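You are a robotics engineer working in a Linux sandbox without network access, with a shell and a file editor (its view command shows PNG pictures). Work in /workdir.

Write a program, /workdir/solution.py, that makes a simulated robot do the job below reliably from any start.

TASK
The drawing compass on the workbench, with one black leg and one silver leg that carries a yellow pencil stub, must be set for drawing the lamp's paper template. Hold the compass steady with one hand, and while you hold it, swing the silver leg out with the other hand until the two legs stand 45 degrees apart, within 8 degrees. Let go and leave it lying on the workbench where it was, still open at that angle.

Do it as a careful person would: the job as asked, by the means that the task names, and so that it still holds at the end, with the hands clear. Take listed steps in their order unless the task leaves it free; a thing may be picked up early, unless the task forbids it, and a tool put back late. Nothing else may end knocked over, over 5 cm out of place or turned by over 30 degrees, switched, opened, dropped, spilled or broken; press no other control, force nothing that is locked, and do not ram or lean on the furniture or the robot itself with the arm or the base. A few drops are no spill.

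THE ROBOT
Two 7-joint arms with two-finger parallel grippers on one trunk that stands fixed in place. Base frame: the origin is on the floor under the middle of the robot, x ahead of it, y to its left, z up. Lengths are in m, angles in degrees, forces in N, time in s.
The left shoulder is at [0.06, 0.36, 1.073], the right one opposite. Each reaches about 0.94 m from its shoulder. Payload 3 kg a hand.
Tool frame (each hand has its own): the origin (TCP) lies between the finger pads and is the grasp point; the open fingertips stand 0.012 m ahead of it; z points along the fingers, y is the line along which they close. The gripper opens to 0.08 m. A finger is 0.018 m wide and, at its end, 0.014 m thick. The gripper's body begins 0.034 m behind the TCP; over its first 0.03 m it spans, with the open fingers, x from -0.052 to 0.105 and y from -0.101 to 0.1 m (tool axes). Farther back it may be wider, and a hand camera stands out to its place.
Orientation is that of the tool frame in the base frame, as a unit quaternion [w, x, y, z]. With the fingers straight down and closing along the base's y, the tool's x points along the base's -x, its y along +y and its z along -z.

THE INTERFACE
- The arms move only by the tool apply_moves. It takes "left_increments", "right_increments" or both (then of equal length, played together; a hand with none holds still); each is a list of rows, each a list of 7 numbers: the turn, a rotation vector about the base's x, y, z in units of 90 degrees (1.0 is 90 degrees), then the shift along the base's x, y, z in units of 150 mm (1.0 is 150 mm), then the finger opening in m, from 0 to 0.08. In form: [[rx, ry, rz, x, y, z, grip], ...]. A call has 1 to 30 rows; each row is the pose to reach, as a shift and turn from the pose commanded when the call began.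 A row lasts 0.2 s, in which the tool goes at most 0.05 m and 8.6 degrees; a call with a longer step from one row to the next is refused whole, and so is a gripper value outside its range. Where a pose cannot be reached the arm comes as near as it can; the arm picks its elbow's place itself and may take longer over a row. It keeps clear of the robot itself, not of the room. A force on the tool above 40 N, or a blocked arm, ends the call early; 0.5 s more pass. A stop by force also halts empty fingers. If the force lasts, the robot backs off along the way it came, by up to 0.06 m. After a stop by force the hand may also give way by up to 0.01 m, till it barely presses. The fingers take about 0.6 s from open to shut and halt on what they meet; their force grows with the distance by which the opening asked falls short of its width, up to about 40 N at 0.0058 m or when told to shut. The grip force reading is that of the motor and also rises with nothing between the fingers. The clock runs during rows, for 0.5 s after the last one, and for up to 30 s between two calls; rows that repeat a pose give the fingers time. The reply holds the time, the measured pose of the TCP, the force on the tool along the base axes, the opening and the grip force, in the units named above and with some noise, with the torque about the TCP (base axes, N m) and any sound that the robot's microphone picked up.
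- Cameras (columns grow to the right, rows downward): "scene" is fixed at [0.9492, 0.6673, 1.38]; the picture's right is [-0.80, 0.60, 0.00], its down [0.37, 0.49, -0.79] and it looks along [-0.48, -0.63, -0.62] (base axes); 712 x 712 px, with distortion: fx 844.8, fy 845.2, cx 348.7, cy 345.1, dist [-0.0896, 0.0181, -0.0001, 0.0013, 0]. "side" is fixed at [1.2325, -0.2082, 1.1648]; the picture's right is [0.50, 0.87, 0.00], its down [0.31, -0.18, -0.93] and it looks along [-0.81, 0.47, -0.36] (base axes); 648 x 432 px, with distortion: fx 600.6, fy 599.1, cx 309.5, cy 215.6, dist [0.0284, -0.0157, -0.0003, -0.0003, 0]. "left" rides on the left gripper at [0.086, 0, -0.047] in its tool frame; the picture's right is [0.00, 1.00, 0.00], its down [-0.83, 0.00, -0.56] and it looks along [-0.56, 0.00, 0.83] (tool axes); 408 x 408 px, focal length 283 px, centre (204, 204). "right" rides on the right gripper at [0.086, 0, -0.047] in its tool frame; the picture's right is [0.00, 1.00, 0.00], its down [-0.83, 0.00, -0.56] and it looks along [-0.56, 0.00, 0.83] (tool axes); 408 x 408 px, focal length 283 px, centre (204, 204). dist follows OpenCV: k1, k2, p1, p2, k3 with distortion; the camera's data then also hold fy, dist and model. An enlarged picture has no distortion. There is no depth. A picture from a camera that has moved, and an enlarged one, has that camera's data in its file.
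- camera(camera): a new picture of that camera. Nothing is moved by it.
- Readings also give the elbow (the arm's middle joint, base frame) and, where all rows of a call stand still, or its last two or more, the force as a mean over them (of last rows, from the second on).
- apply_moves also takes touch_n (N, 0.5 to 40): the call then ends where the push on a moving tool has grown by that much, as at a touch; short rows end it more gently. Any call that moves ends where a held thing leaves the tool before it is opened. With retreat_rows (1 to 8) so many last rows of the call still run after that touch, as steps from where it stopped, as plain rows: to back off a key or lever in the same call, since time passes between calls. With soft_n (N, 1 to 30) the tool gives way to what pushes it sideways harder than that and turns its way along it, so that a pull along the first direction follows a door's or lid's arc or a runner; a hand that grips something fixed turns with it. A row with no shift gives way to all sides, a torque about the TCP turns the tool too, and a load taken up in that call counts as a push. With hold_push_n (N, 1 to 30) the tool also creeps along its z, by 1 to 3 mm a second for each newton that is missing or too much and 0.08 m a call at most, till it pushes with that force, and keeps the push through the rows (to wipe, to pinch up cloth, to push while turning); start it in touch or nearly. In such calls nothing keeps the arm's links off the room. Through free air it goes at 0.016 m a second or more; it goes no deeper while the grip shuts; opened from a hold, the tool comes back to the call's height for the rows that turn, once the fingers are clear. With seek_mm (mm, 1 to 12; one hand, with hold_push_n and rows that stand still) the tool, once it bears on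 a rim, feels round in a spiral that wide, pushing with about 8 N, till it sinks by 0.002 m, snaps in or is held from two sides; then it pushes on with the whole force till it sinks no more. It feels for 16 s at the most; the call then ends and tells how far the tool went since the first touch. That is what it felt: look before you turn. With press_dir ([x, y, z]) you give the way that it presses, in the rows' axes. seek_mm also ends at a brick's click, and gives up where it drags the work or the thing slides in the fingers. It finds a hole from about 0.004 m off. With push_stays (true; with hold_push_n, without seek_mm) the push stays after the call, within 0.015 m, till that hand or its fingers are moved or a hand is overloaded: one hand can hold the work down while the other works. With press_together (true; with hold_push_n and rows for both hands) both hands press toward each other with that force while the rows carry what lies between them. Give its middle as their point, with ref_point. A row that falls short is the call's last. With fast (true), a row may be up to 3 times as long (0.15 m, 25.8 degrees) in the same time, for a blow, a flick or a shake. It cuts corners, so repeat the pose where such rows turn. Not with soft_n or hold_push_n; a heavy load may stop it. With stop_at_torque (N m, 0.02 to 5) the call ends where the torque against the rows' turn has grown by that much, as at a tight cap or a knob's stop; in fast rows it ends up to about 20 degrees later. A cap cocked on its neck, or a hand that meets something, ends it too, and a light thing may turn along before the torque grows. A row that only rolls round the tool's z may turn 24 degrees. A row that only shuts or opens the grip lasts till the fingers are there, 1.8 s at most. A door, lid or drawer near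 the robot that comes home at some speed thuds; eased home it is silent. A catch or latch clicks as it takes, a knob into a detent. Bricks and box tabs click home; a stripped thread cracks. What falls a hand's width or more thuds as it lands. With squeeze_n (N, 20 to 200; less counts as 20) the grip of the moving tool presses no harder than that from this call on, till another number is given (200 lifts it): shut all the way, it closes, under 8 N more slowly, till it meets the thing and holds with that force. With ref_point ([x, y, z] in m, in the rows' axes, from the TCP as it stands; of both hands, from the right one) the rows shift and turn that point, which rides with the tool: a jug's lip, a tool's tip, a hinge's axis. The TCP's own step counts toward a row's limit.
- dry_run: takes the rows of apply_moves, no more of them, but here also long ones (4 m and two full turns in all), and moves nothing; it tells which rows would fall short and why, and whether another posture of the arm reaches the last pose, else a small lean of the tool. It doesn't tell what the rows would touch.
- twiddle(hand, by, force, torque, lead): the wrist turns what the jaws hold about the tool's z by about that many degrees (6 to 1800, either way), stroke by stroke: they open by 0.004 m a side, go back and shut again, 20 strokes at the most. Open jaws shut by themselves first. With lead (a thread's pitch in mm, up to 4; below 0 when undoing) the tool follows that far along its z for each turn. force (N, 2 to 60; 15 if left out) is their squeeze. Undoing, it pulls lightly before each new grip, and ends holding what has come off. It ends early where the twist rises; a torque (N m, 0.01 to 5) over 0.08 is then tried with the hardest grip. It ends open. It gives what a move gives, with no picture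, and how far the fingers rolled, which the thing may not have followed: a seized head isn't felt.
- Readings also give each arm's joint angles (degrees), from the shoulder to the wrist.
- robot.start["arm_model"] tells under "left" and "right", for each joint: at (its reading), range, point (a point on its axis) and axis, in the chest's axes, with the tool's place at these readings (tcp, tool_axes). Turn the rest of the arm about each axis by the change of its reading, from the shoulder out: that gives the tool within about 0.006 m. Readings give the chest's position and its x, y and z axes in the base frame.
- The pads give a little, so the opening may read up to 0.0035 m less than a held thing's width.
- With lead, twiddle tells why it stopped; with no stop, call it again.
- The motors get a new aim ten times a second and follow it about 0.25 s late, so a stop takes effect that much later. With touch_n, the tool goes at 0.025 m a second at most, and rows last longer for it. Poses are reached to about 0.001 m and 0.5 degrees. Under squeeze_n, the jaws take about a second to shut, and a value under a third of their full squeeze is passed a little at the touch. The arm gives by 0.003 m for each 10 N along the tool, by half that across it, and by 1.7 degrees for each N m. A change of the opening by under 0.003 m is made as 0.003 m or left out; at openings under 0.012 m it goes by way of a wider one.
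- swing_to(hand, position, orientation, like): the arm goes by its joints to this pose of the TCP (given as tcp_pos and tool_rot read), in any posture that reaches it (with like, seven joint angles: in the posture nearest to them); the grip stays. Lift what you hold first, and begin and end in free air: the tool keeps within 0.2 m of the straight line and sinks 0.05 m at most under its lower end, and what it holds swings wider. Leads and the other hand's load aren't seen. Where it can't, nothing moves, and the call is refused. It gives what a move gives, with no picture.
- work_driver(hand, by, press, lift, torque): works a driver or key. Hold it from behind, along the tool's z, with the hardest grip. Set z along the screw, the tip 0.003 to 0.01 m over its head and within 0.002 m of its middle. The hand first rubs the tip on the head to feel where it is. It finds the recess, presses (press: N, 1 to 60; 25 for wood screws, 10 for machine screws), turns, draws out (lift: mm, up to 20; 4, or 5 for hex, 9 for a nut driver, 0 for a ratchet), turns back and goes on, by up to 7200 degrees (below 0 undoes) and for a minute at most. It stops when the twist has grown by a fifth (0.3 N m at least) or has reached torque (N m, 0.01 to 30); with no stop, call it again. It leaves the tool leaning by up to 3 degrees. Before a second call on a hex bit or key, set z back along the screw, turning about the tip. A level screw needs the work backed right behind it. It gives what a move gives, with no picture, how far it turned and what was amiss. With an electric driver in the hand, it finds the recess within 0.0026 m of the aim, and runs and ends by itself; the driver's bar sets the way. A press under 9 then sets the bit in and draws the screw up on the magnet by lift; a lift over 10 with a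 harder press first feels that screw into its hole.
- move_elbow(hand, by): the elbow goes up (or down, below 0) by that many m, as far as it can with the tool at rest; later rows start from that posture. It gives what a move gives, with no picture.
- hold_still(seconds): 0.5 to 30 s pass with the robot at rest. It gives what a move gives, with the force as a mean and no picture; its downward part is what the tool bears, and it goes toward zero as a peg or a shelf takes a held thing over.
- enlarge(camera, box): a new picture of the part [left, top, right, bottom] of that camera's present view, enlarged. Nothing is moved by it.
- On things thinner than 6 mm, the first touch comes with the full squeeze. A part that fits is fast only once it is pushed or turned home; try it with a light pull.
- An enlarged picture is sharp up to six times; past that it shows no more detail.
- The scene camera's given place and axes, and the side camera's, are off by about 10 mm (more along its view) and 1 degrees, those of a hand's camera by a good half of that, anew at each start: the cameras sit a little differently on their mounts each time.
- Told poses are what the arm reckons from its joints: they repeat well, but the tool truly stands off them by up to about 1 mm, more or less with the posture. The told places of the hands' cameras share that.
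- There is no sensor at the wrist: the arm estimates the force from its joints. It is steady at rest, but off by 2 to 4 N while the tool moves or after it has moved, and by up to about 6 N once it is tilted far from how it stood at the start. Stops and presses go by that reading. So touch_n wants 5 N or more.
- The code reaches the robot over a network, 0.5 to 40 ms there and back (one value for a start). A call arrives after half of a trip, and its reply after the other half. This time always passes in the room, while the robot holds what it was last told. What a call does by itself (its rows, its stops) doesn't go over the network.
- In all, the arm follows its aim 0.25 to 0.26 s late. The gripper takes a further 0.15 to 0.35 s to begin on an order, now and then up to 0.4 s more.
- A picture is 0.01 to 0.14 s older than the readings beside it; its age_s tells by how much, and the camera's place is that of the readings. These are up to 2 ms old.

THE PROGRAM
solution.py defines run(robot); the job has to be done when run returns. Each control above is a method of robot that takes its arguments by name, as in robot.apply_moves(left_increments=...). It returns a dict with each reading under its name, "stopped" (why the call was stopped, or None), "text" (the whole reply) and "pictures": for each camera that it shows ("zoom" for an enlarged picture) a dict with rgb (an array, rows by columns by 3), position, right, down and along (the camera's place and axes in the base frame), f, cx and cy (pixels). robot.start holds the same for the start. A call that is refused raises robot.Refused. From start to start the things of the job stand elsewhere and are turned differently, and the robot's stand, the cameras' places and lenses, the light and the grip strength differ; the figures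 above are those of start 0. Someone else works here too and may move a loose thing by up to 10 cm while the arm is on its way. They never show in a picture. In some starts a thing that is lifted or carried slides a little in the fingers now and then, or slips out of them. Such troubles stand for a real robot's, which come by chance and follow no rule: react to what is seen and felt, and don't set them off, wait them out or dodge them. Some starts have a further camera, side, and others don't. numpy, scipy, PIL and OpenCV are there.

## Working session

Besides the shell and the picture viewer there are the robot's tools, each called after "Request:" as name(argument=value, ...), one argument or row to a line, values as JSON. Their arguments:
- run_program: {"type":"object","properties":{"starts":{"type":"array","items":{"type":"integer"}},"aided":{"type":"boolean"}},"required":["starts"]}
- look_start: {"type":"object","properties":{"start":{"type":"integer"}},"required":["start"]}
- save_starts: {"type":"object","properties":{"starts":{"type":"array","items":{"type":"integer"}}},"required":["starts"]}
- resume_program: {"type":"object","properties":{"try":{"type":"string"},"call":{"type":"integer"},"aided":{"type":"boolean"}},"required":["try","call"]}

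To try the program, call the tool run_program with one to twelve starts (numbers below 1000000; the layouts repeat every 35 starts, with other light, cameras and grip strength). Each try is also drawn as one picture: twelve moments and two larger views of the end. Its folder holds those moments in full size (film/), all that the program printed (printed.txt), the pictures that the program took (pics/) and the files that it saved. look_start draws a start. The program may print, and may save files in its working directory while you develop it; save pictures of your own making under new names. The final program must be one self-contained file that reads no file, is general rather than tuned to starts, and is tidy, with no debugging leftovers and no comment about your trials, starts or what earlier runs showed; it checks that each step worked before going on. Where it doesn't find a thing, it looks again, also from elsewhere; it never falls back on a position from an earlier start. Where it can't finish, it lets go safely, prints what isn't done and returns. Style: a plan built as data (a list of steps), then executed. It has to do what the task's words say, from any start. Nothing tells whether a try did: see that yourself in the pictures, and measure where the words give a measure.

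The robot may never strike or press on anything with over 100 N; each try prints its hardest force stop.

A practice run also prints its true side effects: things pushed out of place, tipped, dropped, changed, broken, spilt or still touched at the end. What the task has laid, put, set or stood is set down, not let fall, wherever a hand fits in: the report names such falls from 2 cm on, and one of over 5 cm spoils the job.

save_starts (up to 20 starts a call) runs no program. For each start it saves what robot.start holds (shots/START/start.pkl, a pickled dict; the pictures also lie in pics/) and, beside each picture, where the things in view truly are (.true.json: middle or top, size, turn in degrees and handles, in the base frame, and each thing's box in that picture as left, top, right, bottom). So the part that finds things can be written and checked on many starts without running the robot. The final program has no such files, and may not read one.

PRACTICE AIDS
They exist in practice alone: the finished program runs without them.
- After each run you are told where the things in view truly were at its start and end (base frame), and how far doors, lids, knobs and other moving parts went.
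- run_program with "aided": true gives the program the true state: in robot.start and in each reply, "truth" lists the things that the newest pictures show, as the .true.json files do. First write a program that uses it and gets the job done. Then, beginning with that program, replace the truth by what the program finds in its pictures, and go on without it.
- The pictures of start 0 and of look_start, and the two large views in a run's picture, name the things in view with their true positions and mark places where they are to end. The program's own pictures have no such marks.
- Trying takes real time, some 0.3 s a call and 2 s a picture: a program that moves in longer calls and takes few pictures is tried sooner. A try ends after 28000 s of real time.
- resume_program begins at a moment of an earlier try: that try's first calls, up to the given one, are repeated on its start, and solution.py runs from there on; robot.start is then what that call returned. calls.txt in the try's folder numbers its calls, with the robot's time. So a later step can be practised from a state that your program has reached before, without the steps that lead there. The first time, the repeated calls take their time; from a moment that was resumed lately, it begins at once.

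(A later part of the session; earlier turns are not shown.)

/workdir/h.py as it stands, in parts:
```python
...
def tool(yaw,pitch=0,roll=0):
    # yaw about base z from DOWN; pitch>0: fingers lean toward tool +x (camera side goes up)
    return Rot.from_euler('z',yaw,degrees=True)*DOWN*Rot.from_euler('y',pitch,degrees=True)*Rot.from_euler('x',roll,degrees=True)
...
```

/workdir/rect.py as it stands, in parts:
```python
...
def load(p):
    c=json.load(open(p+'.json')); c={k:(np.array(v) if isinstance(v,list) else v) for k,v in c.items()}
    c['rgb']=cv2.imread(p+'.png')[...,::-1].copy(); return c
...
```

```bash
cd /workdir && python3 - <<'E'
import pickle
d=pickle.load(open('shots/3/start.pkl','rb'))
print([k for k in d]); 
for j in d['arm_model']['left'].items(): print(j)
print({k:v for k,v in d['pictures']['left'].items() if k!='rgb'})
print({k:v for k,v in d['pictures']['scene'].items() if k!='rgb'})
import numpy as np
for s in range(35):
    d=pickle.load(open(f'shots/{s}/start.pkl','rb')); print(s,np.round(d['pictures']['scene']['position'],2),round(d['pictures']['scene']['f']),end=' | ')
E
nproc; python3 -c "import cv2,scipy,numpy,sys;print(cv2.__version__,scipy.__version__,numpy.__version__,sys.version)"
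```

```text
['stopped', 'text', 'clock', 'left_tcp_pos', 'left_tool_rot', 'left_force', 'left_moment', 'left_gripper_width', 'left_grasp_force', 'left_joint angles', 'left_elbow', 'right_tcp_pos', 'right_tool_rot', 'right_force', 'right_moment', 'right_gripper_width', 'right_grasp_force', 'right_joint angles', 'right_elbow', 'chest position', 'chest axes', 'pictures', 'arm_model']
('at', [5.95, -14.4, 8.07, 135.29, 2.35, 59.02, 12.57])
('range', [[-164.0, 164.0], [-99.0, 99.0], [-164.0, 164.0], [6.0, 174.0], [-164.0, 164.0], [-33.0, 179.0], [-209.0, 119.0]])
('point', [[0.06, 0.36, 0.0], [0.06, 0.36, 0.0], [-0.0182, 0.3682, 0.3061], [0.0593, 0.3484, 0.3264], [0.4213, 0.2643, 0.1992], [0.4213, 0.2643, 0.1992], [0.5071, 0.2451, 0.0922]])
('axis', [[0.0, 0.0, -1.0], [0.1037, 0.9946, 0.0], [0.2474, -0.0258, -0.9686], [0.2379, 0.9707, 0.0349], [-0.8366, 0.1865, 0.5151], [0.2175, 0.9761, -0.0003], [0.0005, 0.0001, 1.0]])
('slides', [False, False, False, False, False, False, False])
('tcp', [0.5071, 0.2451, -0.0078])
('tool_axes', [[-1.0, -0.0002, 0.0005], [-0.0002, 1.0, -0.0001], [-0.0005, -0.0001, -1.0]])
{'position': array([0.4207, 0.2459, 1.112 ]), 'right': array([ 5.e-04,  1.e+00, -5.e-04]), 'down': array([ 8.269e-01, -1.000e-04,  5.623e-01]), 'along': array([ 5.623e-01, -8.000e-04, -8.269e-01]), 'f': 282.6, 'cx': 204.0, 'cy': 204.0, 'age_s': 0.049}
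{'position': array([1.1735, 0.1229, 1.5213]), 'right': array([-0.1523,  0.9883,  0.    ]), 'down': array([ 0.7664,  0.1181, -0.6314]), 'along': array([-0.624 , -0.0962, -0.7754]), 'f': 879.6, 'cx': 348.7, 'cy': 345.1, 'fy': 880.1, 'dist': array([-0.0896,  0.0181, -0.0001,  0.0013,  0.    ]), 'model': 'radial', 'age_s': 0.053}
0 [0.95 0.67 1.38] 845 | 1 [0.81 0.6  1.36] 890 | 2 [0.23 0.52 1.27] 852 | 3 [1.17 0.12 1.52] 880 | 4 [1.15 0.32 1.5 ] 843 | 5 [0.82 0.58 1.47] 890 | 6 [0.87 0.69 1.35] 863 | 7 [0.99 0.65 1.34] 862 | 8 [1.24 0.22 1.42] 775 | 9 [1.17 0.16 1.57] 852 | 10 [ 1.03 -0.06  1.43] 890 | 11 [ 1.27 -0.04  1.41] 779 | 12 [0.99 0.41 1.41] 890 | 13 [ 1.03 -0.41  1.43] 815 | 14 [1.15 0.07 1.29] 890 | 15 [ 1.22 -0.23  1.31] 743 | 16 [1.04 0.68 1.71] 890 | 17 [ 1.26 -0.55  1.51] 890 | 18 [1.23 0.09 1.4 ] 832 | 19 [0.84 0.65 1.41] 890 | 20 [ 1.17 -0.23  1.55] 712 | 21 [ 0.82 -0.28  1.47] 874 | 22 [1.15 0.01 1.42] 880 | 23 [ 1.02 -0.54  1.3 ] 884 | 24 [ 0.97 -0.41  1.5 ] 758 | 25 [1.17 0.5  1.32] 780 | 26 [ 0.86 -0.31  1.46] 890 | 27 [0.93 0.35 1.4 ] 872 | 28 [ 1.04 -0.31  1.4 ] 890 | 29 [1.25 0.25 1.32] 746 | 30 [1.08 0.09 1.44] 890 | 31 [ 1.15 -0.04  1.47] 886 | 32 [ 1.13 -0.45  1.3 ] 833 | 33 [1.17 0.15 1.53] 813 | 34 [1.18 0.14 1.41] 840 | 2
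4.12.0 1.16.1 2.3.5 3.13.15 (main, Aug  5 2026, 12:25:43) [GCC 15.3.0]
```

```bash
mkdir -p /workdir/src && cd /workdir/src && cat > a_head.py <<'E'
"""Open a drawing compass to 45 degrees with two hands.

One hand pinches the stem behind the hub and holds it still; the other pinches
the pencil on the silver leg and swings it about the hinge. Where both hands
can't get at the compass as it lies, the first one slides it over the bench to
where they can, and the last one slides it back.

The work goes in rounds: look, build a list of steps, carry them out. A step
that fails ends the round with both hands clear, and the next round looks anew.
Lengths are in m, angles in degrees; poses are 4 x 4 matrices in the base frame.
"""
import copy
import itertools
from collections import namedtuple

import cv2
import numpy as np
from scipy.ndimage import distance_transform_edt, map_coordinates
from scipy.spatial.transform import Rotation

GOAL = 45.0
MM = 0.001
UP = np.array([0.0, 0.0, 1.0])
SHOULDER = {"left": np.array([0.06, 0.36, 1.073]), "right": np.array([0.06, -0.36, 1.073])}
OTHER = {"left": "right", "right": "left"}


class Setback(Exception):
    """A step didn't work out."""


# ---------------------------------------------------------------- geometry

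def shift(x=0.0, y=0.0, z=0.0):
    pose = np.eye(4)
    pose[:3, 3] = x, y, z
    return pose


def turned(rotation):
    pose = np.eye(4)
    pose[:3, :3] = rotation.as_matrix()
    return pose


def spin(axis, degrees):
    return turned(Rotation.from_euler(axis, degrees, degrees=True))


def rotation_of(pose):
    return Rotation.from_matrix(pose[:3, :3])


def moved(pose, points):
    """Points given in a pose's frame (or in those of many poses), in the outer frame."""
    return points @ pose[..., :3, :3].swapaxes(-1, -2) + pose[..., None, :3, 3]


def wrap(degrees):
    return (degrees + 180) % 360 - 180


def norm(vectors):
    return np.linalg.norm(vectors, axis=-1)


# ------------------------------------------------------------- the compass

def rod(start, end, radius, end_radius=None, sides=12):
    start, end = np.array(start, float), np.array(end, float)
    axis = (end - start) / norm(end - start)
    across = np.cross(axis, UP) if abs(axis[2]) < 0.9 else np.array([1.0, 0.0, 0.0])
    around = np.arange(sides) * 2 * np.pi / sides
    ring = np.outer(np.cos(around), across) + np.outer(np.sin(around), np.cross(axis, across))
    return np.vstack([start + radius * ring, end + (end_radius or radius) * ring]) * MM


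def bar(corners):
    return np.array([(x, y, z) for x, y in corners for z in (2.7, 9.9)]) * MM


PENCIL_SLANT = 4.9


def on_pencil(x, outward=0.0):
    """The point of the pencil's axis at x along the silver leg, in mm."""
    slope = np.tan(np.radians(PENCIL_SLANT))
    return np.array([x + outward * slope, -16.4 + slope * (x - 46) - outward, 6.0])


# Convex pieces as (part, look, corners). Each part has its origin on the bench
# under the hinge, and x along its leg; the "body" is the one with the black leg.
PIECES = [
    ("body", "dark", rod((0, 0, 0), (0, 0, 11.6), 10.6, sides=24)),
    ("body", "dark", rod((-31.6, 0, 6), (-8, 0, 6), 2.9)),
    ("body", "dark", bar([(5, 0.5), (5, 8.8), (98.6, 8.8), (98.6, 2.7), (120.6, 3.9), (120.6, 5.8)])),
    ("leg", "silver", bar([(12.5, -1), (12.5, -9), (93.8, -9.8), (93.8, -1.2)])),
    ("leg", "yellow", rod(on_pencil(47.7), on_pencil(115.2), 3.9)),
    ("leg", "wood", rod(on_pencil(115.2), on_pencil(129.2), 3.9, 0.3)),
    ("leg", "silver", rod(on_pencil(79.4), on_pencil(93.3), 5.8)),
    ("leg", "dark", rod(on_pencil(85.8), on_pencil(85.8, 12.8), 3.6)),
]
SKELETON = {
    "body": np.linspace((-30, 0, 6), (135, 5, 6), 23) * MM,
    "leg": np.vstack([np.linspace((10, -5, 6), (90, -5, 6), 11),
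                      np.linspace(on_pencil(48), on_pencil(130), 11), on_pencil(86, 12)]) * MM,
}
MIDDLE = 51.5 * MM
MASSES = {"body": (0.53, (0.029, 0.002, 0.0)), "leg": (0.47, (0.067, -0.011, 0.0))}


class Compass(namedtuple("Compass", "x y z yaw angle")):
    """The hinge's place on the bench, the black leg's heading and the opening."""

    def frame(self, part):
        return shift(*self[:3]) @ spin("z", self.yaw - (self.angle if part == "leg" else 0.0))

    def points(self, points, on_leg):
        return np.where(on_leg[:, None], moved(self.frame("leg"), points), moved(self.frame("body"), points))

    def skeleton(self):
        return np.vstack([moved(self.frame(part), points) for part, points in SKELETON.items()])

    def middle(self):
        return (self.frame("body") @ (MIDDLE, 0, 0, 1))[:3]

    def balance_point(self):
        return sum(mass * self.frame(part) @ (*at, 1) for part, (mass, at) in MASSES.items())[:3]

    def slid(self, dx, dy, turn):
        """Shifted, and turned about its middle."""
        yaw = np.radians(self.yaw + turn)
        x, y, _ = self.middle() + (dx - MIDDLE * np.cos(yaw), dy - MIDDLE * np.sin(yaw), 0)
        return self._replace(x=x, y=y, yaw=self.yaw + turn)

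    def offset(self, other):
        """How far the other one's middle lies away, and by how much it is turned."""
        return norm((other.middle() - self.middle())[:2]), abs(wrap(other.yaw - self.yaw))

    def way_to(self, other, count):
        """So many stages of the motion to the other one, both ends included."""
        dx, dy, _ = other.middle() - self.middle()
        return [self.slid(t * dx, t * dy, t * wrap(other.yaw - self.yaw))
                ._replace(angle=self.angle + t * (other.angle - self.angle))
                for t in np.linspace(0, 1, count)]

E
cat > c_plan.py <<'E'

# ---------------------------------------------------------- arms and grips

OPENING = 0.024
LIFT = 0.016
HOVER = shift(z=-0.06)
DOWN = spin("y", 180)
ROLL_MIDDLE = {"left": -45.0, "right": 45.0}

# The hand as boxes (x from, x to, half width in y, z from, z to) in its tool frame.
HAND = np.array([
    (-9, 9, 26, -20, 12), (-11, 11, 39, -38, -20), (-24, 24, 103, -62, -34),
    (-32, 32, 105, -100, -62), (-53, -20, 19, -84, -34), (74, 112, 15, -84, -38),
    (25, 80, 10, -108, -55), (-34, 34, 96, -152, -100), (-44, 44, 44, -295, -100)]) * MM
HAND_LOW = HAND[:, [0, 2, 3]] * (1, -1, 1)
HAND_HIGH = HAND[:, [1, 2, 4]]


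def hand_corners():
    return np.array([list(itertools.product(*zip(low, high))) for low, high in zip(HAND_LOW, HAND_HIGH)])


def hand_edges(spacing):
    return np.vstack([np.linspace(a, b, int(norm(a - b) / spacing) + 2)
                      for corners in hand_corners() for a, b in itertools.combinations(corners, 2)
                      if np.count_nonzero(a - b) == 1])


HAND_POINTS = np.unique(hand_edges(0.018).round(5), axis=0)


def hand_gap(one, other):
    """The room between two hands at these tool poses."""
    def gap(relative):
        points = moved(relative, HAND_POINTS)[:, None]
        return norm(np.maximum(np.maximum(HAND_LOW - points, points - HAND_HIGH), 0)).min()
    relative = np.linalg.solve(one, other)
    return min(gap(relative), gap(np.linalg.inv(relative)))


def wrist(tool):
    return tool[..., :3, 3] - 0.207 * tool[..., :3, 2]


def forearm(hand, tool):
    back = SHOULDER[hand] - wrist(tool)
    back /= norm(back)[..., None]
    return wrist(tool)[..., None, :] + np.arange(0, 0.4, 0.075)[:, None] * back[..., None, :]


def arm_gap(hand, tool, other_tool):
    """The room between the two forearms."""
    one, other = forearm(hand, tool), forearm(OTHER[hand], other_tool)
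    return norm(one[..., :, None, :] - other[..., None, :, :]).min((-1, -2)) - 0.15


def spare_reach(hand, tool):
    """How much farther the arm could stretch; below 0 also where the wrist can't roll so far."""
    x, y, z = np.moveaxis((SHOULDER[hand] - wrist(tool))[..., None, :] @ tool[..., :3, :3], -1, 0)[..., 0]
    roll = wrap(np.degrees(np.arctan2(y, x)) - ROLL_MIDDLE[hand])
    return np.where(np.abs(roll) < 154, 0.719 - np.hypot(np.hypot(x, y) - 0.088, z), -1.0)


def pinch(part, camera_out, lean, roll):
    """The tool's pose in a part's frame, with a fingertip's corner on the bench.

    The fingers straddle the stem or the pencil's front end. They lean out toward
    its free end, far enough along it to stay clear of the hub or the clamp.
    """
    if part == "body":
        root = spin("z", 180) @ shift(x=12 * MM)
    else:
        root = shift(*on_pencil(96.5)[:2] * MM) @ spin("z", PENCIL_SLANT)
    slant, cant = np.radians(lean), np.radians(roll)
    tip = shift(9 * np.cos(slant) * MM + max(0.0, -11 * np.tan(slant)) * MM, 0,
                (9 * abs(np.sin(slant)) + 20 * abs(np.sin(cant))) * MM)
    return (root @ tip @ spin("x", roll) @ spin("y", lean) @ spin("z", 180 * camera_out)
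            @ DOWN @ shift(z=-12 * MM))


def pinches(part):
    """The ways to pinch a part, and a cost for each; an upright hand holds best."""
    styles = [(True, lean) for lean in (-30, -20, -10, 0, 8, 14, 19)]
    styles += [(False, lean) for lean in (-19, -10, 0, 10, 19, 25, 31, 36)]
    ways = [(out, lean, roll) for out, lean in styles for roll in (0, -5, 5)]
    firm = 0.04 if part == "body" else 0.01
    costs = [firm * lean ** 2 - 2 * min(lean, 0) + 8 * abs(roll) for _, lean, roll in ways]
    return np.array([pinch(part, *way) for way in ways]), np.array(costs)


PINCHES = {part: pinches(part) for part in ("body", "leg")}
Grip = namedtuple("Grip", "hand part way")


def tool_for(grip, compass):
    return compass.frame(grip.part) @ PINCHES[grip.part][0][grip.way]


def short_of(room, wanted, weight):
    """A cost that grows by the weight for each mm of room missing; endless with none at all."""
    return np.where(room > 0, weight * np.maximum(wanted - room, 0) / MM, np.inf)


# ---------------------------------------------------------------- planning

FLEX = 3.0


def slides(compass, span, step, most_turn, turn_step):
    """Places round a compass, nearest first, each with a measure of how far off it is."""
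    shifts = np.arange(-span, span + step / 2, step).round(4)
    turns = np.arange(-most_turn, most_turn + 1, turn_step)
    for far, move in sorted((np.hypot(dx, dy) / MM + 1.2 * abs(turn), (dx, dy, turn))
                            for dx in shifts for dy in shifts for turn in turns):
        yield far, compass.slid(*move)


class Planner:
    """Picks hands, grips and places by their costs, and writes them down as steps."""

    def __init__(self, bench, compass, home, shunned):
        self.bench, self.compass, self.home, self.shunned = bench, compass, home, shunned

    def strain(self, hand, part, *stages):
        """For each way to pinch the part: the cost of doing so at all these stages."""
        worst = 0.0
        for compass in stages:
            tools = compass.frame(part) @ PINCHES[part][0]
            spare = np.minimum(spare_reach(hand, tools), spare_reach(hand, tools @ HOVER))
            cost = short_of(spare - 2 * MM, 12 * MM, 2)
            within = np.isfinite(cost)
            cost[within] += self.bench.crowding(moved(tools[within], HAND_POINTS))
            worst = np.maximum(worst, cost)
        return worst

    def awkwardness(self, hand, part):
        return PINCHES[part][1] + [150 * self.shunned.count(Grip(hand, part, way))
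                                   for way in range(len(PINCHES[part][1]))]

    def unrest(self, compass):
        """The cost of lying there: near the bench's edge, or against something."""
        inside = self.bench.inside(compass.balance_point())
        return 6 * np.clip(0.025 - inside, 0, 0.04) / MM + self.bench.crowding(compass.skeleton())

    def resting_places(self, hand, part, angle):
        """For each way to pinch the part: the best place to leave the compass, and its cost."""
        places, costs = [], []
        for far, place in slides(self.home._replace(angle=angle), 0.032, 0.008, 16, 8):
            if self.home.offset(place)[0] < 0.035:
                places.append(place)
                costs.append(3 * far + self.unrest(place) + self.strain(hand, part, place))
        return [places[i] for i in np.argmin(costs, 0)], np.min(costs, 0)

    def pairing(self, opened):
        """The cost of each way to hold the stem beside each way to hold the pencil."""
        upright = [PINCHES[part][0][::3] for part in ("body", "leg")]
        room = np.zeros((len(upright[0]), len(upright[1])))
        for i, j in np.ndindex(room.shape):
            room[i, j] = min(
                hand_gap(stage.frame("body") @ upright[0][i] @ a, stage.frame("leg") @ upright[1][j] @ b)
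                for stage in (self.compass, opened)
                for a, b in ((shift(), shift()), (shift(), HOVER), (HOVER, shift())))
        return short_of(room - 8 * MM, 20 * MM, 3).repeat(3, 0).repeat(3, 1)

    def opening(self):
        """Steps that set the angle and leave the compass at home, or None."""
        now = self.compass
        swung = GOAL + np.copysign(FLEX, GOAL - now.angle)
        pairing = self.pairing(now._replace(angle=swung))
        crews = []
        for holder in SHOULDER:
            hands = {"body": holder, "leg": OTHER[holder]}
            fetch = np.broadcast_arrays(self.strain(holder, "body", now)[:, None],
                                        self.strain(OTHER[holder], "leg", now))
            rests = [self.resting_places(hand, part, GOAL) for part, hand in hands.items()]
            back = np.broadcast_arrays(rests[0][1][:, None], rests[1][1])
            fixed = (pairing + np.min(fetch, 0) + np.min(back, 0)
                     + self.awkwardness(holder, "body")[:, None] + self.awkwardness(OTHER[holder], "leg"))
            crews.append((holder, fixed, fetch, back, rests))
        least = min(crew[1].min() for crew in crews)
        best, steps = np.inf, None
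        for far, work in slides(now, 0.24, 0.02, 100, 10):
            far += 60 * (far > 0)
            if far + least >= best:
                break
            opened = work._replace(angle=swung)
            for holder, fixed, fetch, back, rests in crews:
                cost = far + fixed + self.strain(holder, "body", work)[:, None]
                if cost.min() >= best:
                    continue
                cost = cost + self.strain(OTHER[holder], "leg", work, opened)
                if cost.min() >= best:
                    continue
                stems = (work.frame("body") @ PINCHES["body"][0])[:, None]
                for stage in (work, opened):
                    cost += short_of(arm_gap(holder, stems, stage.frame("leg") @ PINCHES["leg"][0]), 30 * MM, 1)
                ways = np.unravel_index(cost.argmin(), cost.shape)
                if cost[ways] >= best:
                    continue
                grips = Grip(holder, "body", ways[0]), Grip(OTHER[holder], "leg", ways[1])
                first = int(fetch[1][ways] < fetch[0][ways] - 10)
                last = int(back[1][ways] < back[0][ways] - 10)
                rest = rests[last][0][ways[last]]
                done = work._replace(angle=GOAL)
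                total = (cost[ways] + self.passage(grips[first], now, work) + self.passage(grips[1], work, opened)
                         + self.passage(grips[last], done, rest))
                if total < best:
                    best, steps = total, [
                        ("take", grips[first]), ("slide", grips[first], work), ("take", grips[1 - first]),
                        ("swing", grips[1]), ("leave", grips[1 - last]),
                        ("slide", grips[last], rest), ("leave", grips[last])]
        self.best = best
        return steps

    def passage(self, grip, start, end):
        """The cost of the way between two stages."""
        stages = start.way_to(end, 9)
        tools = np.array([tool_for(grip, stage) for stage in stages])
        if spare_reach(grip.hand, tools).min() < 0:
            return np.inf
        return self.bench.crowding(moved(tools, HAND_POINTS)).max() + max(map(self.unrest, stages)) / 3

E
cat > /workdir/tp.py <<'E'
import json,glob,time,sys,pickle
exec(open('src/a_head.py').read()+open('src/c_plan.py').read())
def truth(s):
    th={}
    for f in glob.glob(f'shots/{s}/pics/*.true.json'):
        for t in json.load(open(f))['things']: th[t['name']]=t
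    l=th['compass leg']; return Compass(l['pivot'][0],l['pivot'][1],0.78,th['drawing compass']['yaw'],l['now'])
class B:
    def __init__(s,e): s.e=e
    def inside(s,p): return p[0]-s.e
    def crowding(s,P): return np.zeros(P.shape[:-2])
styles=[(True,l) for l in (-30,-20,-10,0,8,14,19)]+[(False,l) for l in (-19,-10,0,10,19,25,31,36)]
def g(x): return f"{x.hand[0]}:{x.part}:{'out' if styles[x.way//3][0] else 'in'}{styles[x.way//3][1]}r{(0,-5,5)[x.way%3]}"
if __name__=='__main__':
  for s in map(int,sys.argv[1:]):
    c=truth(s); t=time.time(); P=Planner(B(0.83 if s==3 else 0.6),c,c,[]); st=P.opening()
    if st is None: print(s,'NONE',round(time.time()-t,1)); continue
    print(s,np.round(c.middle()[:2],2),c.yaw,'first',g(st[0][1]),'second',g(st[2][1]),'last',st[6][1].part,'work',np.round((st[1][2].middle()-c.middle())[:2]*1e3),st[1][2].yaw-c.yaw,'rest',np.round((st[5][2].middle()-c.middle())[:2]*1e3),st[5][2].yaw-c.yaw,'cost',round(P.best),'t',round(time.time()-t,1),flush=True)
E
cd /workdir; (python3 tp.py $(seq 0 17) > /tmp/a.txt &  python3 tp.py $(seq 18 34) > /tmp/b.txt; wait); cat /tmp/a.txt /tmp/b.txt
```

```text
0 [0.77 0.2 ] -155.0 first l:body:out0r0 second r:leg:out19r0 last body work [-20.   0.] 70.0 rest [0. 0.] 0.0 cost 223 t 2.1
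1 [0.83 0.11] -62.0 first l:body:out14r0 second r:leg:out19r0 last body work [-20. -20.] -30.0 rest [0. 0.] 0.0 cost 136 t 0.7
2 [ 0.7 -0. ] -73.0 first l:body:out14r0 second r:leg:out19r0 last body work [0. 0.] 0.0 rest [0. 0.] 0.0 cost 11 t 0.7
3 [ 0.85 -0.02] -103.0 first r:leg:out19r0 second l:body:in36r0 last leg work [ 0. -0.] 20.0 rest [24.  0.] 0.0 cost 390 t 13.1
4 [0.86 0.05] -84.0 first l:body:in31r0 second r:leg:out19r0 last leg work [-40.   0.] 0.0 rest [0. 0.] 0.0 cost 153 t 0.7
5 [0.68 0.15] -52.0 first l:body:out14r0 second r:leg:out19r0 last body work [0. 0.] 0.0 rest [0. 0.] 0.0 cost 11 t 0.7
6 [0.78 0.17] 157.0 first l:leg:out14r0 second r:body:out19r0 last leg work [-60. -40.] -50.0 rest [0. 0.] 0.0 cost 213 t 1.0
7 [0.7  0.25] -173.0 first l:body:out14r0 second r:leg:out19r0 last body work [0. 0.] 80.0 rest [0. 0.] 0.0 cost 170 t 0.9
8 [ 0.82 -0.02] 99.0 first r:body:out14r5 second l:leg:out19r0 last body work [-80.   0.] 30.0 rest [0. 0.] 0.0 cost 245 t 0.8
9 [0.87 0.08] -39.0 first l:body:out14r0 second r:leg:out19r0 last body work [-60. -20.] -40.0 rest [0. 0.] 0.0 cost 189 t 0.9
10 [0.7  0.29] 7.0 first l:leg:out14r0 second r:body:out19r0 last leg work [0. 0.] 60.0 rest [0. 0.] 0.0 cost 178 t 1.9
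11 [0.77 0.11] -171.0 first l:leg:out19r0 second r:body:out8r0 last leg work [-60. -20.] -70.0 rest [0. 0.] 0.0 cost 222 t 1.9
12 [ 0.72 -0.11] 7.0 first l:body:out14r0 second r:leg:out19r0 last body work [0. 0.] -30.0 rest [0. 0.] 0.0 cost 109 t 0.8
13 [ 0.77 -0.04] -132.0 first r:leg:out19r0 second l:body:out14r0 last leg work [0. 0.] 30.0 rest [0. 0.] 0.0 cost 112 t 0.7
14 [0.67 0.11] -172.0 first l:leg:out19r0 second r:body:out14r0 last leg work [ 0. -0.] -60.0 rest [0. 0.] 0.0 cost 143 t 1.4
15 [ 0.71 -0.11] 142.0 first r:body:out14r0 second l:leg:out19r0 last body work [0. 0.] 0.0 rest [0. 0.] 0.0 cost 11 t 0.7
16 [ 0.87 -0.04] -12.0 first l:body:out14r0 second r:leg:out19r0 last body work [-40.  -0.] -60.0 rest [0. 0.] 0.0 cost 194 t 1.1
17 [ 0.69 -0.07] -179.0 first l:leg:out19r0 second r:body:out8r0 last leg work [0. 0.] -20.0 rest [0. 0.] 0.0 cost 104 t 0.8
18 [ 0.76 -0.1 ] 52.0 first r:body:out8r0 second l:leg:out19r0 last body work [-20.   0.] 90.0 rest [0. 0.] 0.0 cost 205 t 1.2
19 [0.75 0.14] -49.0 first l:body:out14r0 second r:leg:out19r0 last body work [0. 0.] -20.0 rest [0. 0.] 0.0 cost 102 t 0.7
20 [ 0.81 -0.13] -166.0 first r:leg:out14r0 second l:body:out19r0 last leg work [0. 0.] 100.0 rest [0. 0.] 0.0 cost 196 t 1.5
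21 [0.71 0.17] -141.0 first l:body:out14r0 second r:leg:out19r0 last body work [0. 0.] 40.0 rest [0. 0.] 0.0 cost 123 t 1.0
22 [ 0.71 -0.18] -47.0 first l:body:out14r0 second r:leg:out19r0 last body work [0. 0.] 0.0 rest [0. 0.] 0.0 cost 11 t 0.7
23 [ 0.76 -0.08] 100.0 first r:body:out8r0 second l:leg:out19r0 last body work [-20.   0.] 40.0 rest [0. 0.] 0.0 cost 141 t 0.7
24 [0.85 0.01] -55.0 first l:body:out14r0 second r:leg:out19r0 last body work [-40.   0.] -20.0 rest [0. 0.] 0.0 cost 135 t 0.7
25 [ 0.82 -0.  ] 145.0 first l:leg:out19r0 second r:body:out8r0 last leg work [-80. -40.] -10.0 rest [0. 0.] 8.0 cost 210 t 0.8
26 [0.67 0.11] 50.0 first r:body:out19r0 second l:leg:out14r-5 last body work [0. 0.] 0.0 rest [0. 0.] 0.0 cost 81 t 0.7
27 [ 0.71 -0.09] -169.0 first l:leg:out19r0 second r:body:out8r0 last leg work [0. 0.] -40.0 rest [0. 0.] 0.0 cost 121 t 0.9
28 [0.76 0.09] 17.0 first l:body:out14r0 second r:leg:out19r0 last body work [0. 0.] -80.0 rest [0. 0.] 0.0 cost 169 t 1.7
29 [ 0.78 -0.02] -97.0 first l:body:out14r0 second r:leg:out19r0 last body work [0. 0.] 0.0 rest [0. 0.] 0.0 cost 11 t 0.7
30 [0.71 0.18] 77.0 first r:body:out19r0 second l:leg:out8r0 last body work [0. 0.] 0.0 rest [0. 0.] 0.0 cost 35 t 0.7
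31 [ 0.79 -0.08] 75.0 first r:body:out8r0 second l:leg:out19r0 last body work [-60.   0.] 60.0 rest [0. 0.] 0.0 cost 205 t 1.1
32 [ 0.78 -0.15] -100.0 first r:leg:out14r0 second l:body:out19r0 last leg work [0. 0.] 20.0 rest [0. 0.] 0.0 cost 100 t 0.7
33 [0.79 0.09] -46.0 first l:body:out14r0 second r:leg:out19r0 last body work [0. 0.] -30.0 rest [0. 0.] 0.0 cost 107 t 0.7
34 [0.73 0.15] -176.0 first l:leg:out14r0 second r:body:out19r0 last leg work [0. 0.] -80.0 rest [0. 0.] 0.0 cost 186 t 1.5
```

```bash
cd /workdir; sed -i 's/far += 60 \* (far > 0)/far += 400 * (far > 0)/' src/c_plan.py; (python3 tp.py $(seq 0 17) > /tmp/a.txt &  python3 tp.py $(seq 18 34) > /tmp/b.txt; wait); cat /tmp/a.txt /tmp/b.txt | grep 'work \[0. 0.\] 0.0'; python3 - <<'E'
import sys; sys.argv=['x']
exec(open('/workdir/tp.py').read())
c=truth(29); P=Planner(B(.6),c,c,[]); p=P.pairing(c._replace(angle=48))[::3,::3]
np.set_printoptions(linewidth=200); print(styles); print(np.round(28-p/3))
E
```

```text
2 [ 0.7 -0. ] -73.0 first l:body:out14r0 second r:leg:out19r0 last body work [0. 0.] 0.0 rest [0. 0.] 0.0 cost 11 t 0.7
5 [0.68 0.15] -52.0 first l:body:out14r0 second r:leg:out19r0 last body work [0. 0.] 0.0 rest [0. 0.] 0.0 cost 11 t 0.7
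15 [ 0.71 -0.11] 142.0 first r:body:out14r0 second l:leg:out19r0 last body work [0. 0.] 0.0 rest [0. 0.] 0.0 cost 11 t 0.7
17 [ 0.69 -0.07] -179.0 first r:body:out8r5 second l:leg:out19r5 last body work [0. 0.] 0.0 rest [0. 0.] 0.0 cost 120 t 0.7
22 [ 0.71 -0.18] -47.0 first l:body:out14r0 second r:leg:out19r0 last body work [0. 0.] 0.0 rest [0. 0.] 0.0 cost 11 t 0.7
26 [0.67 0.11] 50.0 first r:body:out19r0 second l:leg:out14r-5 last body work [0. 0.] 0.0 rest [0. 0.] 0.0 cost 81 t 0.7
29 [ 0.78 -0.02] -97.0 first l:body:out14r0 second r:leg:out19r0 last body work [0. 0.] 0.0 rest [0. 0.] 0.0 cost 11 t 0.7
30 [0.71 0.18] 77.0 first r:body:out19r0 second l:leg:out8r0 last body work [0. 0.] 0.0 rest [0. 0.] 0.0 cost 35 t 0.7
[(True, -30), (True, -20), (True, -10), (True, 0), (True, 8), (True, 14), (True, 19), (False, -19), (False, -10), (False, 0), (False, 10), (False, 19), (False, 25), (False, 31), (False, 36)]
[[-inf -inf -inf -inf -inf -inf -inf -inf -inf -inf -inf -inf -inf -inf -inf]
 [-inf -inf -inf -inf -inf -inf -inf -inf -inf -inf -inf -inf -inf -inf -inf]
 [-inf -inf -inf -inf -inf -inf -inf -inf -inf -inf -inf -inf -inf -inf -inf]
 [-inf -inf -inf -inf -inf  12.  16. -inf -inf -inf -inf -inf -inf -inf -inf]
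 [-inf -inf -inf -inf  11.  19.  26. -inf -inf -inf -inf -inf -inf -inf   9.]
 [-inf -inf -inf -inf  17.  24.  28. -inf -inf -inf -inf -inf -inf  13.  18.]
 [-inf -inf -inf  11.  22.  28.  28. -inf -inf -inf -inf -inf -inf  20.  26.]
 [-inf -inf -inf -inf -inf -inf -inf -inf -inf -inf -inf -inf -inf -inf -inf]
 [-inf -inf -inf -inf -inf -inf -inf -inf -inf -inf -inf -inf -inf -inf -inf]
 [-inf -inf -inf -inf -inf -inf -inf -inf -inf -inf -inf -inf -inf -inf -inf]
 [-inf -inf -inf -inf -inf -inf -inf -inf -inf -inf -inf -inf -inf -inf -inf]
 [-inf -inf -inf -inf -inf -inf -inf -inf -inf -inf -inf -inf -inf -inf -inf]
 [-inf -inf -inf -inf -inf  11.  17. -inf -inf -inf -inf -inf -inf -inf -inf]
 [-inf -inf -inf -inf  13.  22.  28. -inf -inf -inf -inf -inf -inf -inf -inf]
 [-inf -inf -inf -inf  23.  28.  28. -inf -inf -inf -inf -inf -inf -inf -inf]]
```

```bash
cd /workdir; sed -i 's/far += 400 \* (far > 0)/far += 120 * (far > 0)/' src/c_plan.py; cat > tq.py <<'E'
import sys; a=sys.argv[1:]; sys.argv=['x']; __name__='x'
exec(open('/workdir/tp.py').read())
rng=np.random.default_rng(int(a[0]))
for k in range(70):
    s=k%35; c=truth(s); r=rng.uniform(.04,.1); t=rng.uniform(0,7); c=c.slid(r*np.cos(t),r*np.sin(t),rng.uniform(-30,30))
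    far=min(norm(c.middle()-v) for v in SHOULDER.values())
    t=time.time(); P=Planner(B(0.5),c,c,[]); st=P.opening()
    single=[(h[0],p) for h in SHOULDER for p in PINCHES if np.isfinite(P.strain(h,p,c)).any()]
    if st is None or P.best>400: print(s,np.round(c.middle()[:2],2),round(c.yaw),'far',round(far,3),round(P.best,0),single,round(time.time()-t,1),flush=True)
E
(python3 tq.py 0 > /tmp/a.txt &  python3 tq.py 1 > /tmp/b.txt; wait); cat /tmp/a.txt /tmp/b.txt; python3 - <<'E'
import sys; sys.argv=['x']
exec(open('/workdir/tp.py').read())
print(np.sort([round(min(norm(truth(s).middle()-v) for v in SHOULDER.values()),3) for s in range(35)]))
E
```

```text
3 [ 0.94 -0.07] -133 far 0.967 437.0 [('r', 'leg')] 1.0
4 [0.95 0.07] -70 far 0.978 inf [] 0.5
16 [ 0.91 -0.06] 5 far 0.95 461.0 [('l', 'body'), ('r', 'body')] 4.4
31 [ 0.87 -0.03] 102 far 0.923 inf [] 0.5
4 [0.9  0.03] -110 far 0.947 inf [] 0.6
24 [0.95 0.03] -40 far 0.992 inf [] 0.5
4 [0.9  0.01] -96 far 0.958 inf [('r', 'leg')] 9.6
8 [ 0.85 -0.11] 101 far 0.883 inf [] 0.6
16 [ 0.91 -0.06] -1 far 0.95 410.0 [('l', 'body'), ('r', 'body')] 2.9
3 [0.91 0.04] -110 far 0.949 inf [] 0.6
16 [0.93 0.03] 2 far 0.975 412.0 [('l', 'body'), ('r', 'body')] 2.7
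24 [0.91 0.04] -68 far 0.956 inf [] 0.5
[0.709 0.714 0.716 0.719 0.722 0.732 0.735 0.735 0.753 0.756 0.757 0.759
 0.768 0.782 0.786 0.787 0.803 0.804 0.805 0.805 0.806 0.811 0.832 0.833
 0.833 0.838 0.847 0.864 0.884 0.888 0.905 0.908 0.912 0.915 0.921]
```

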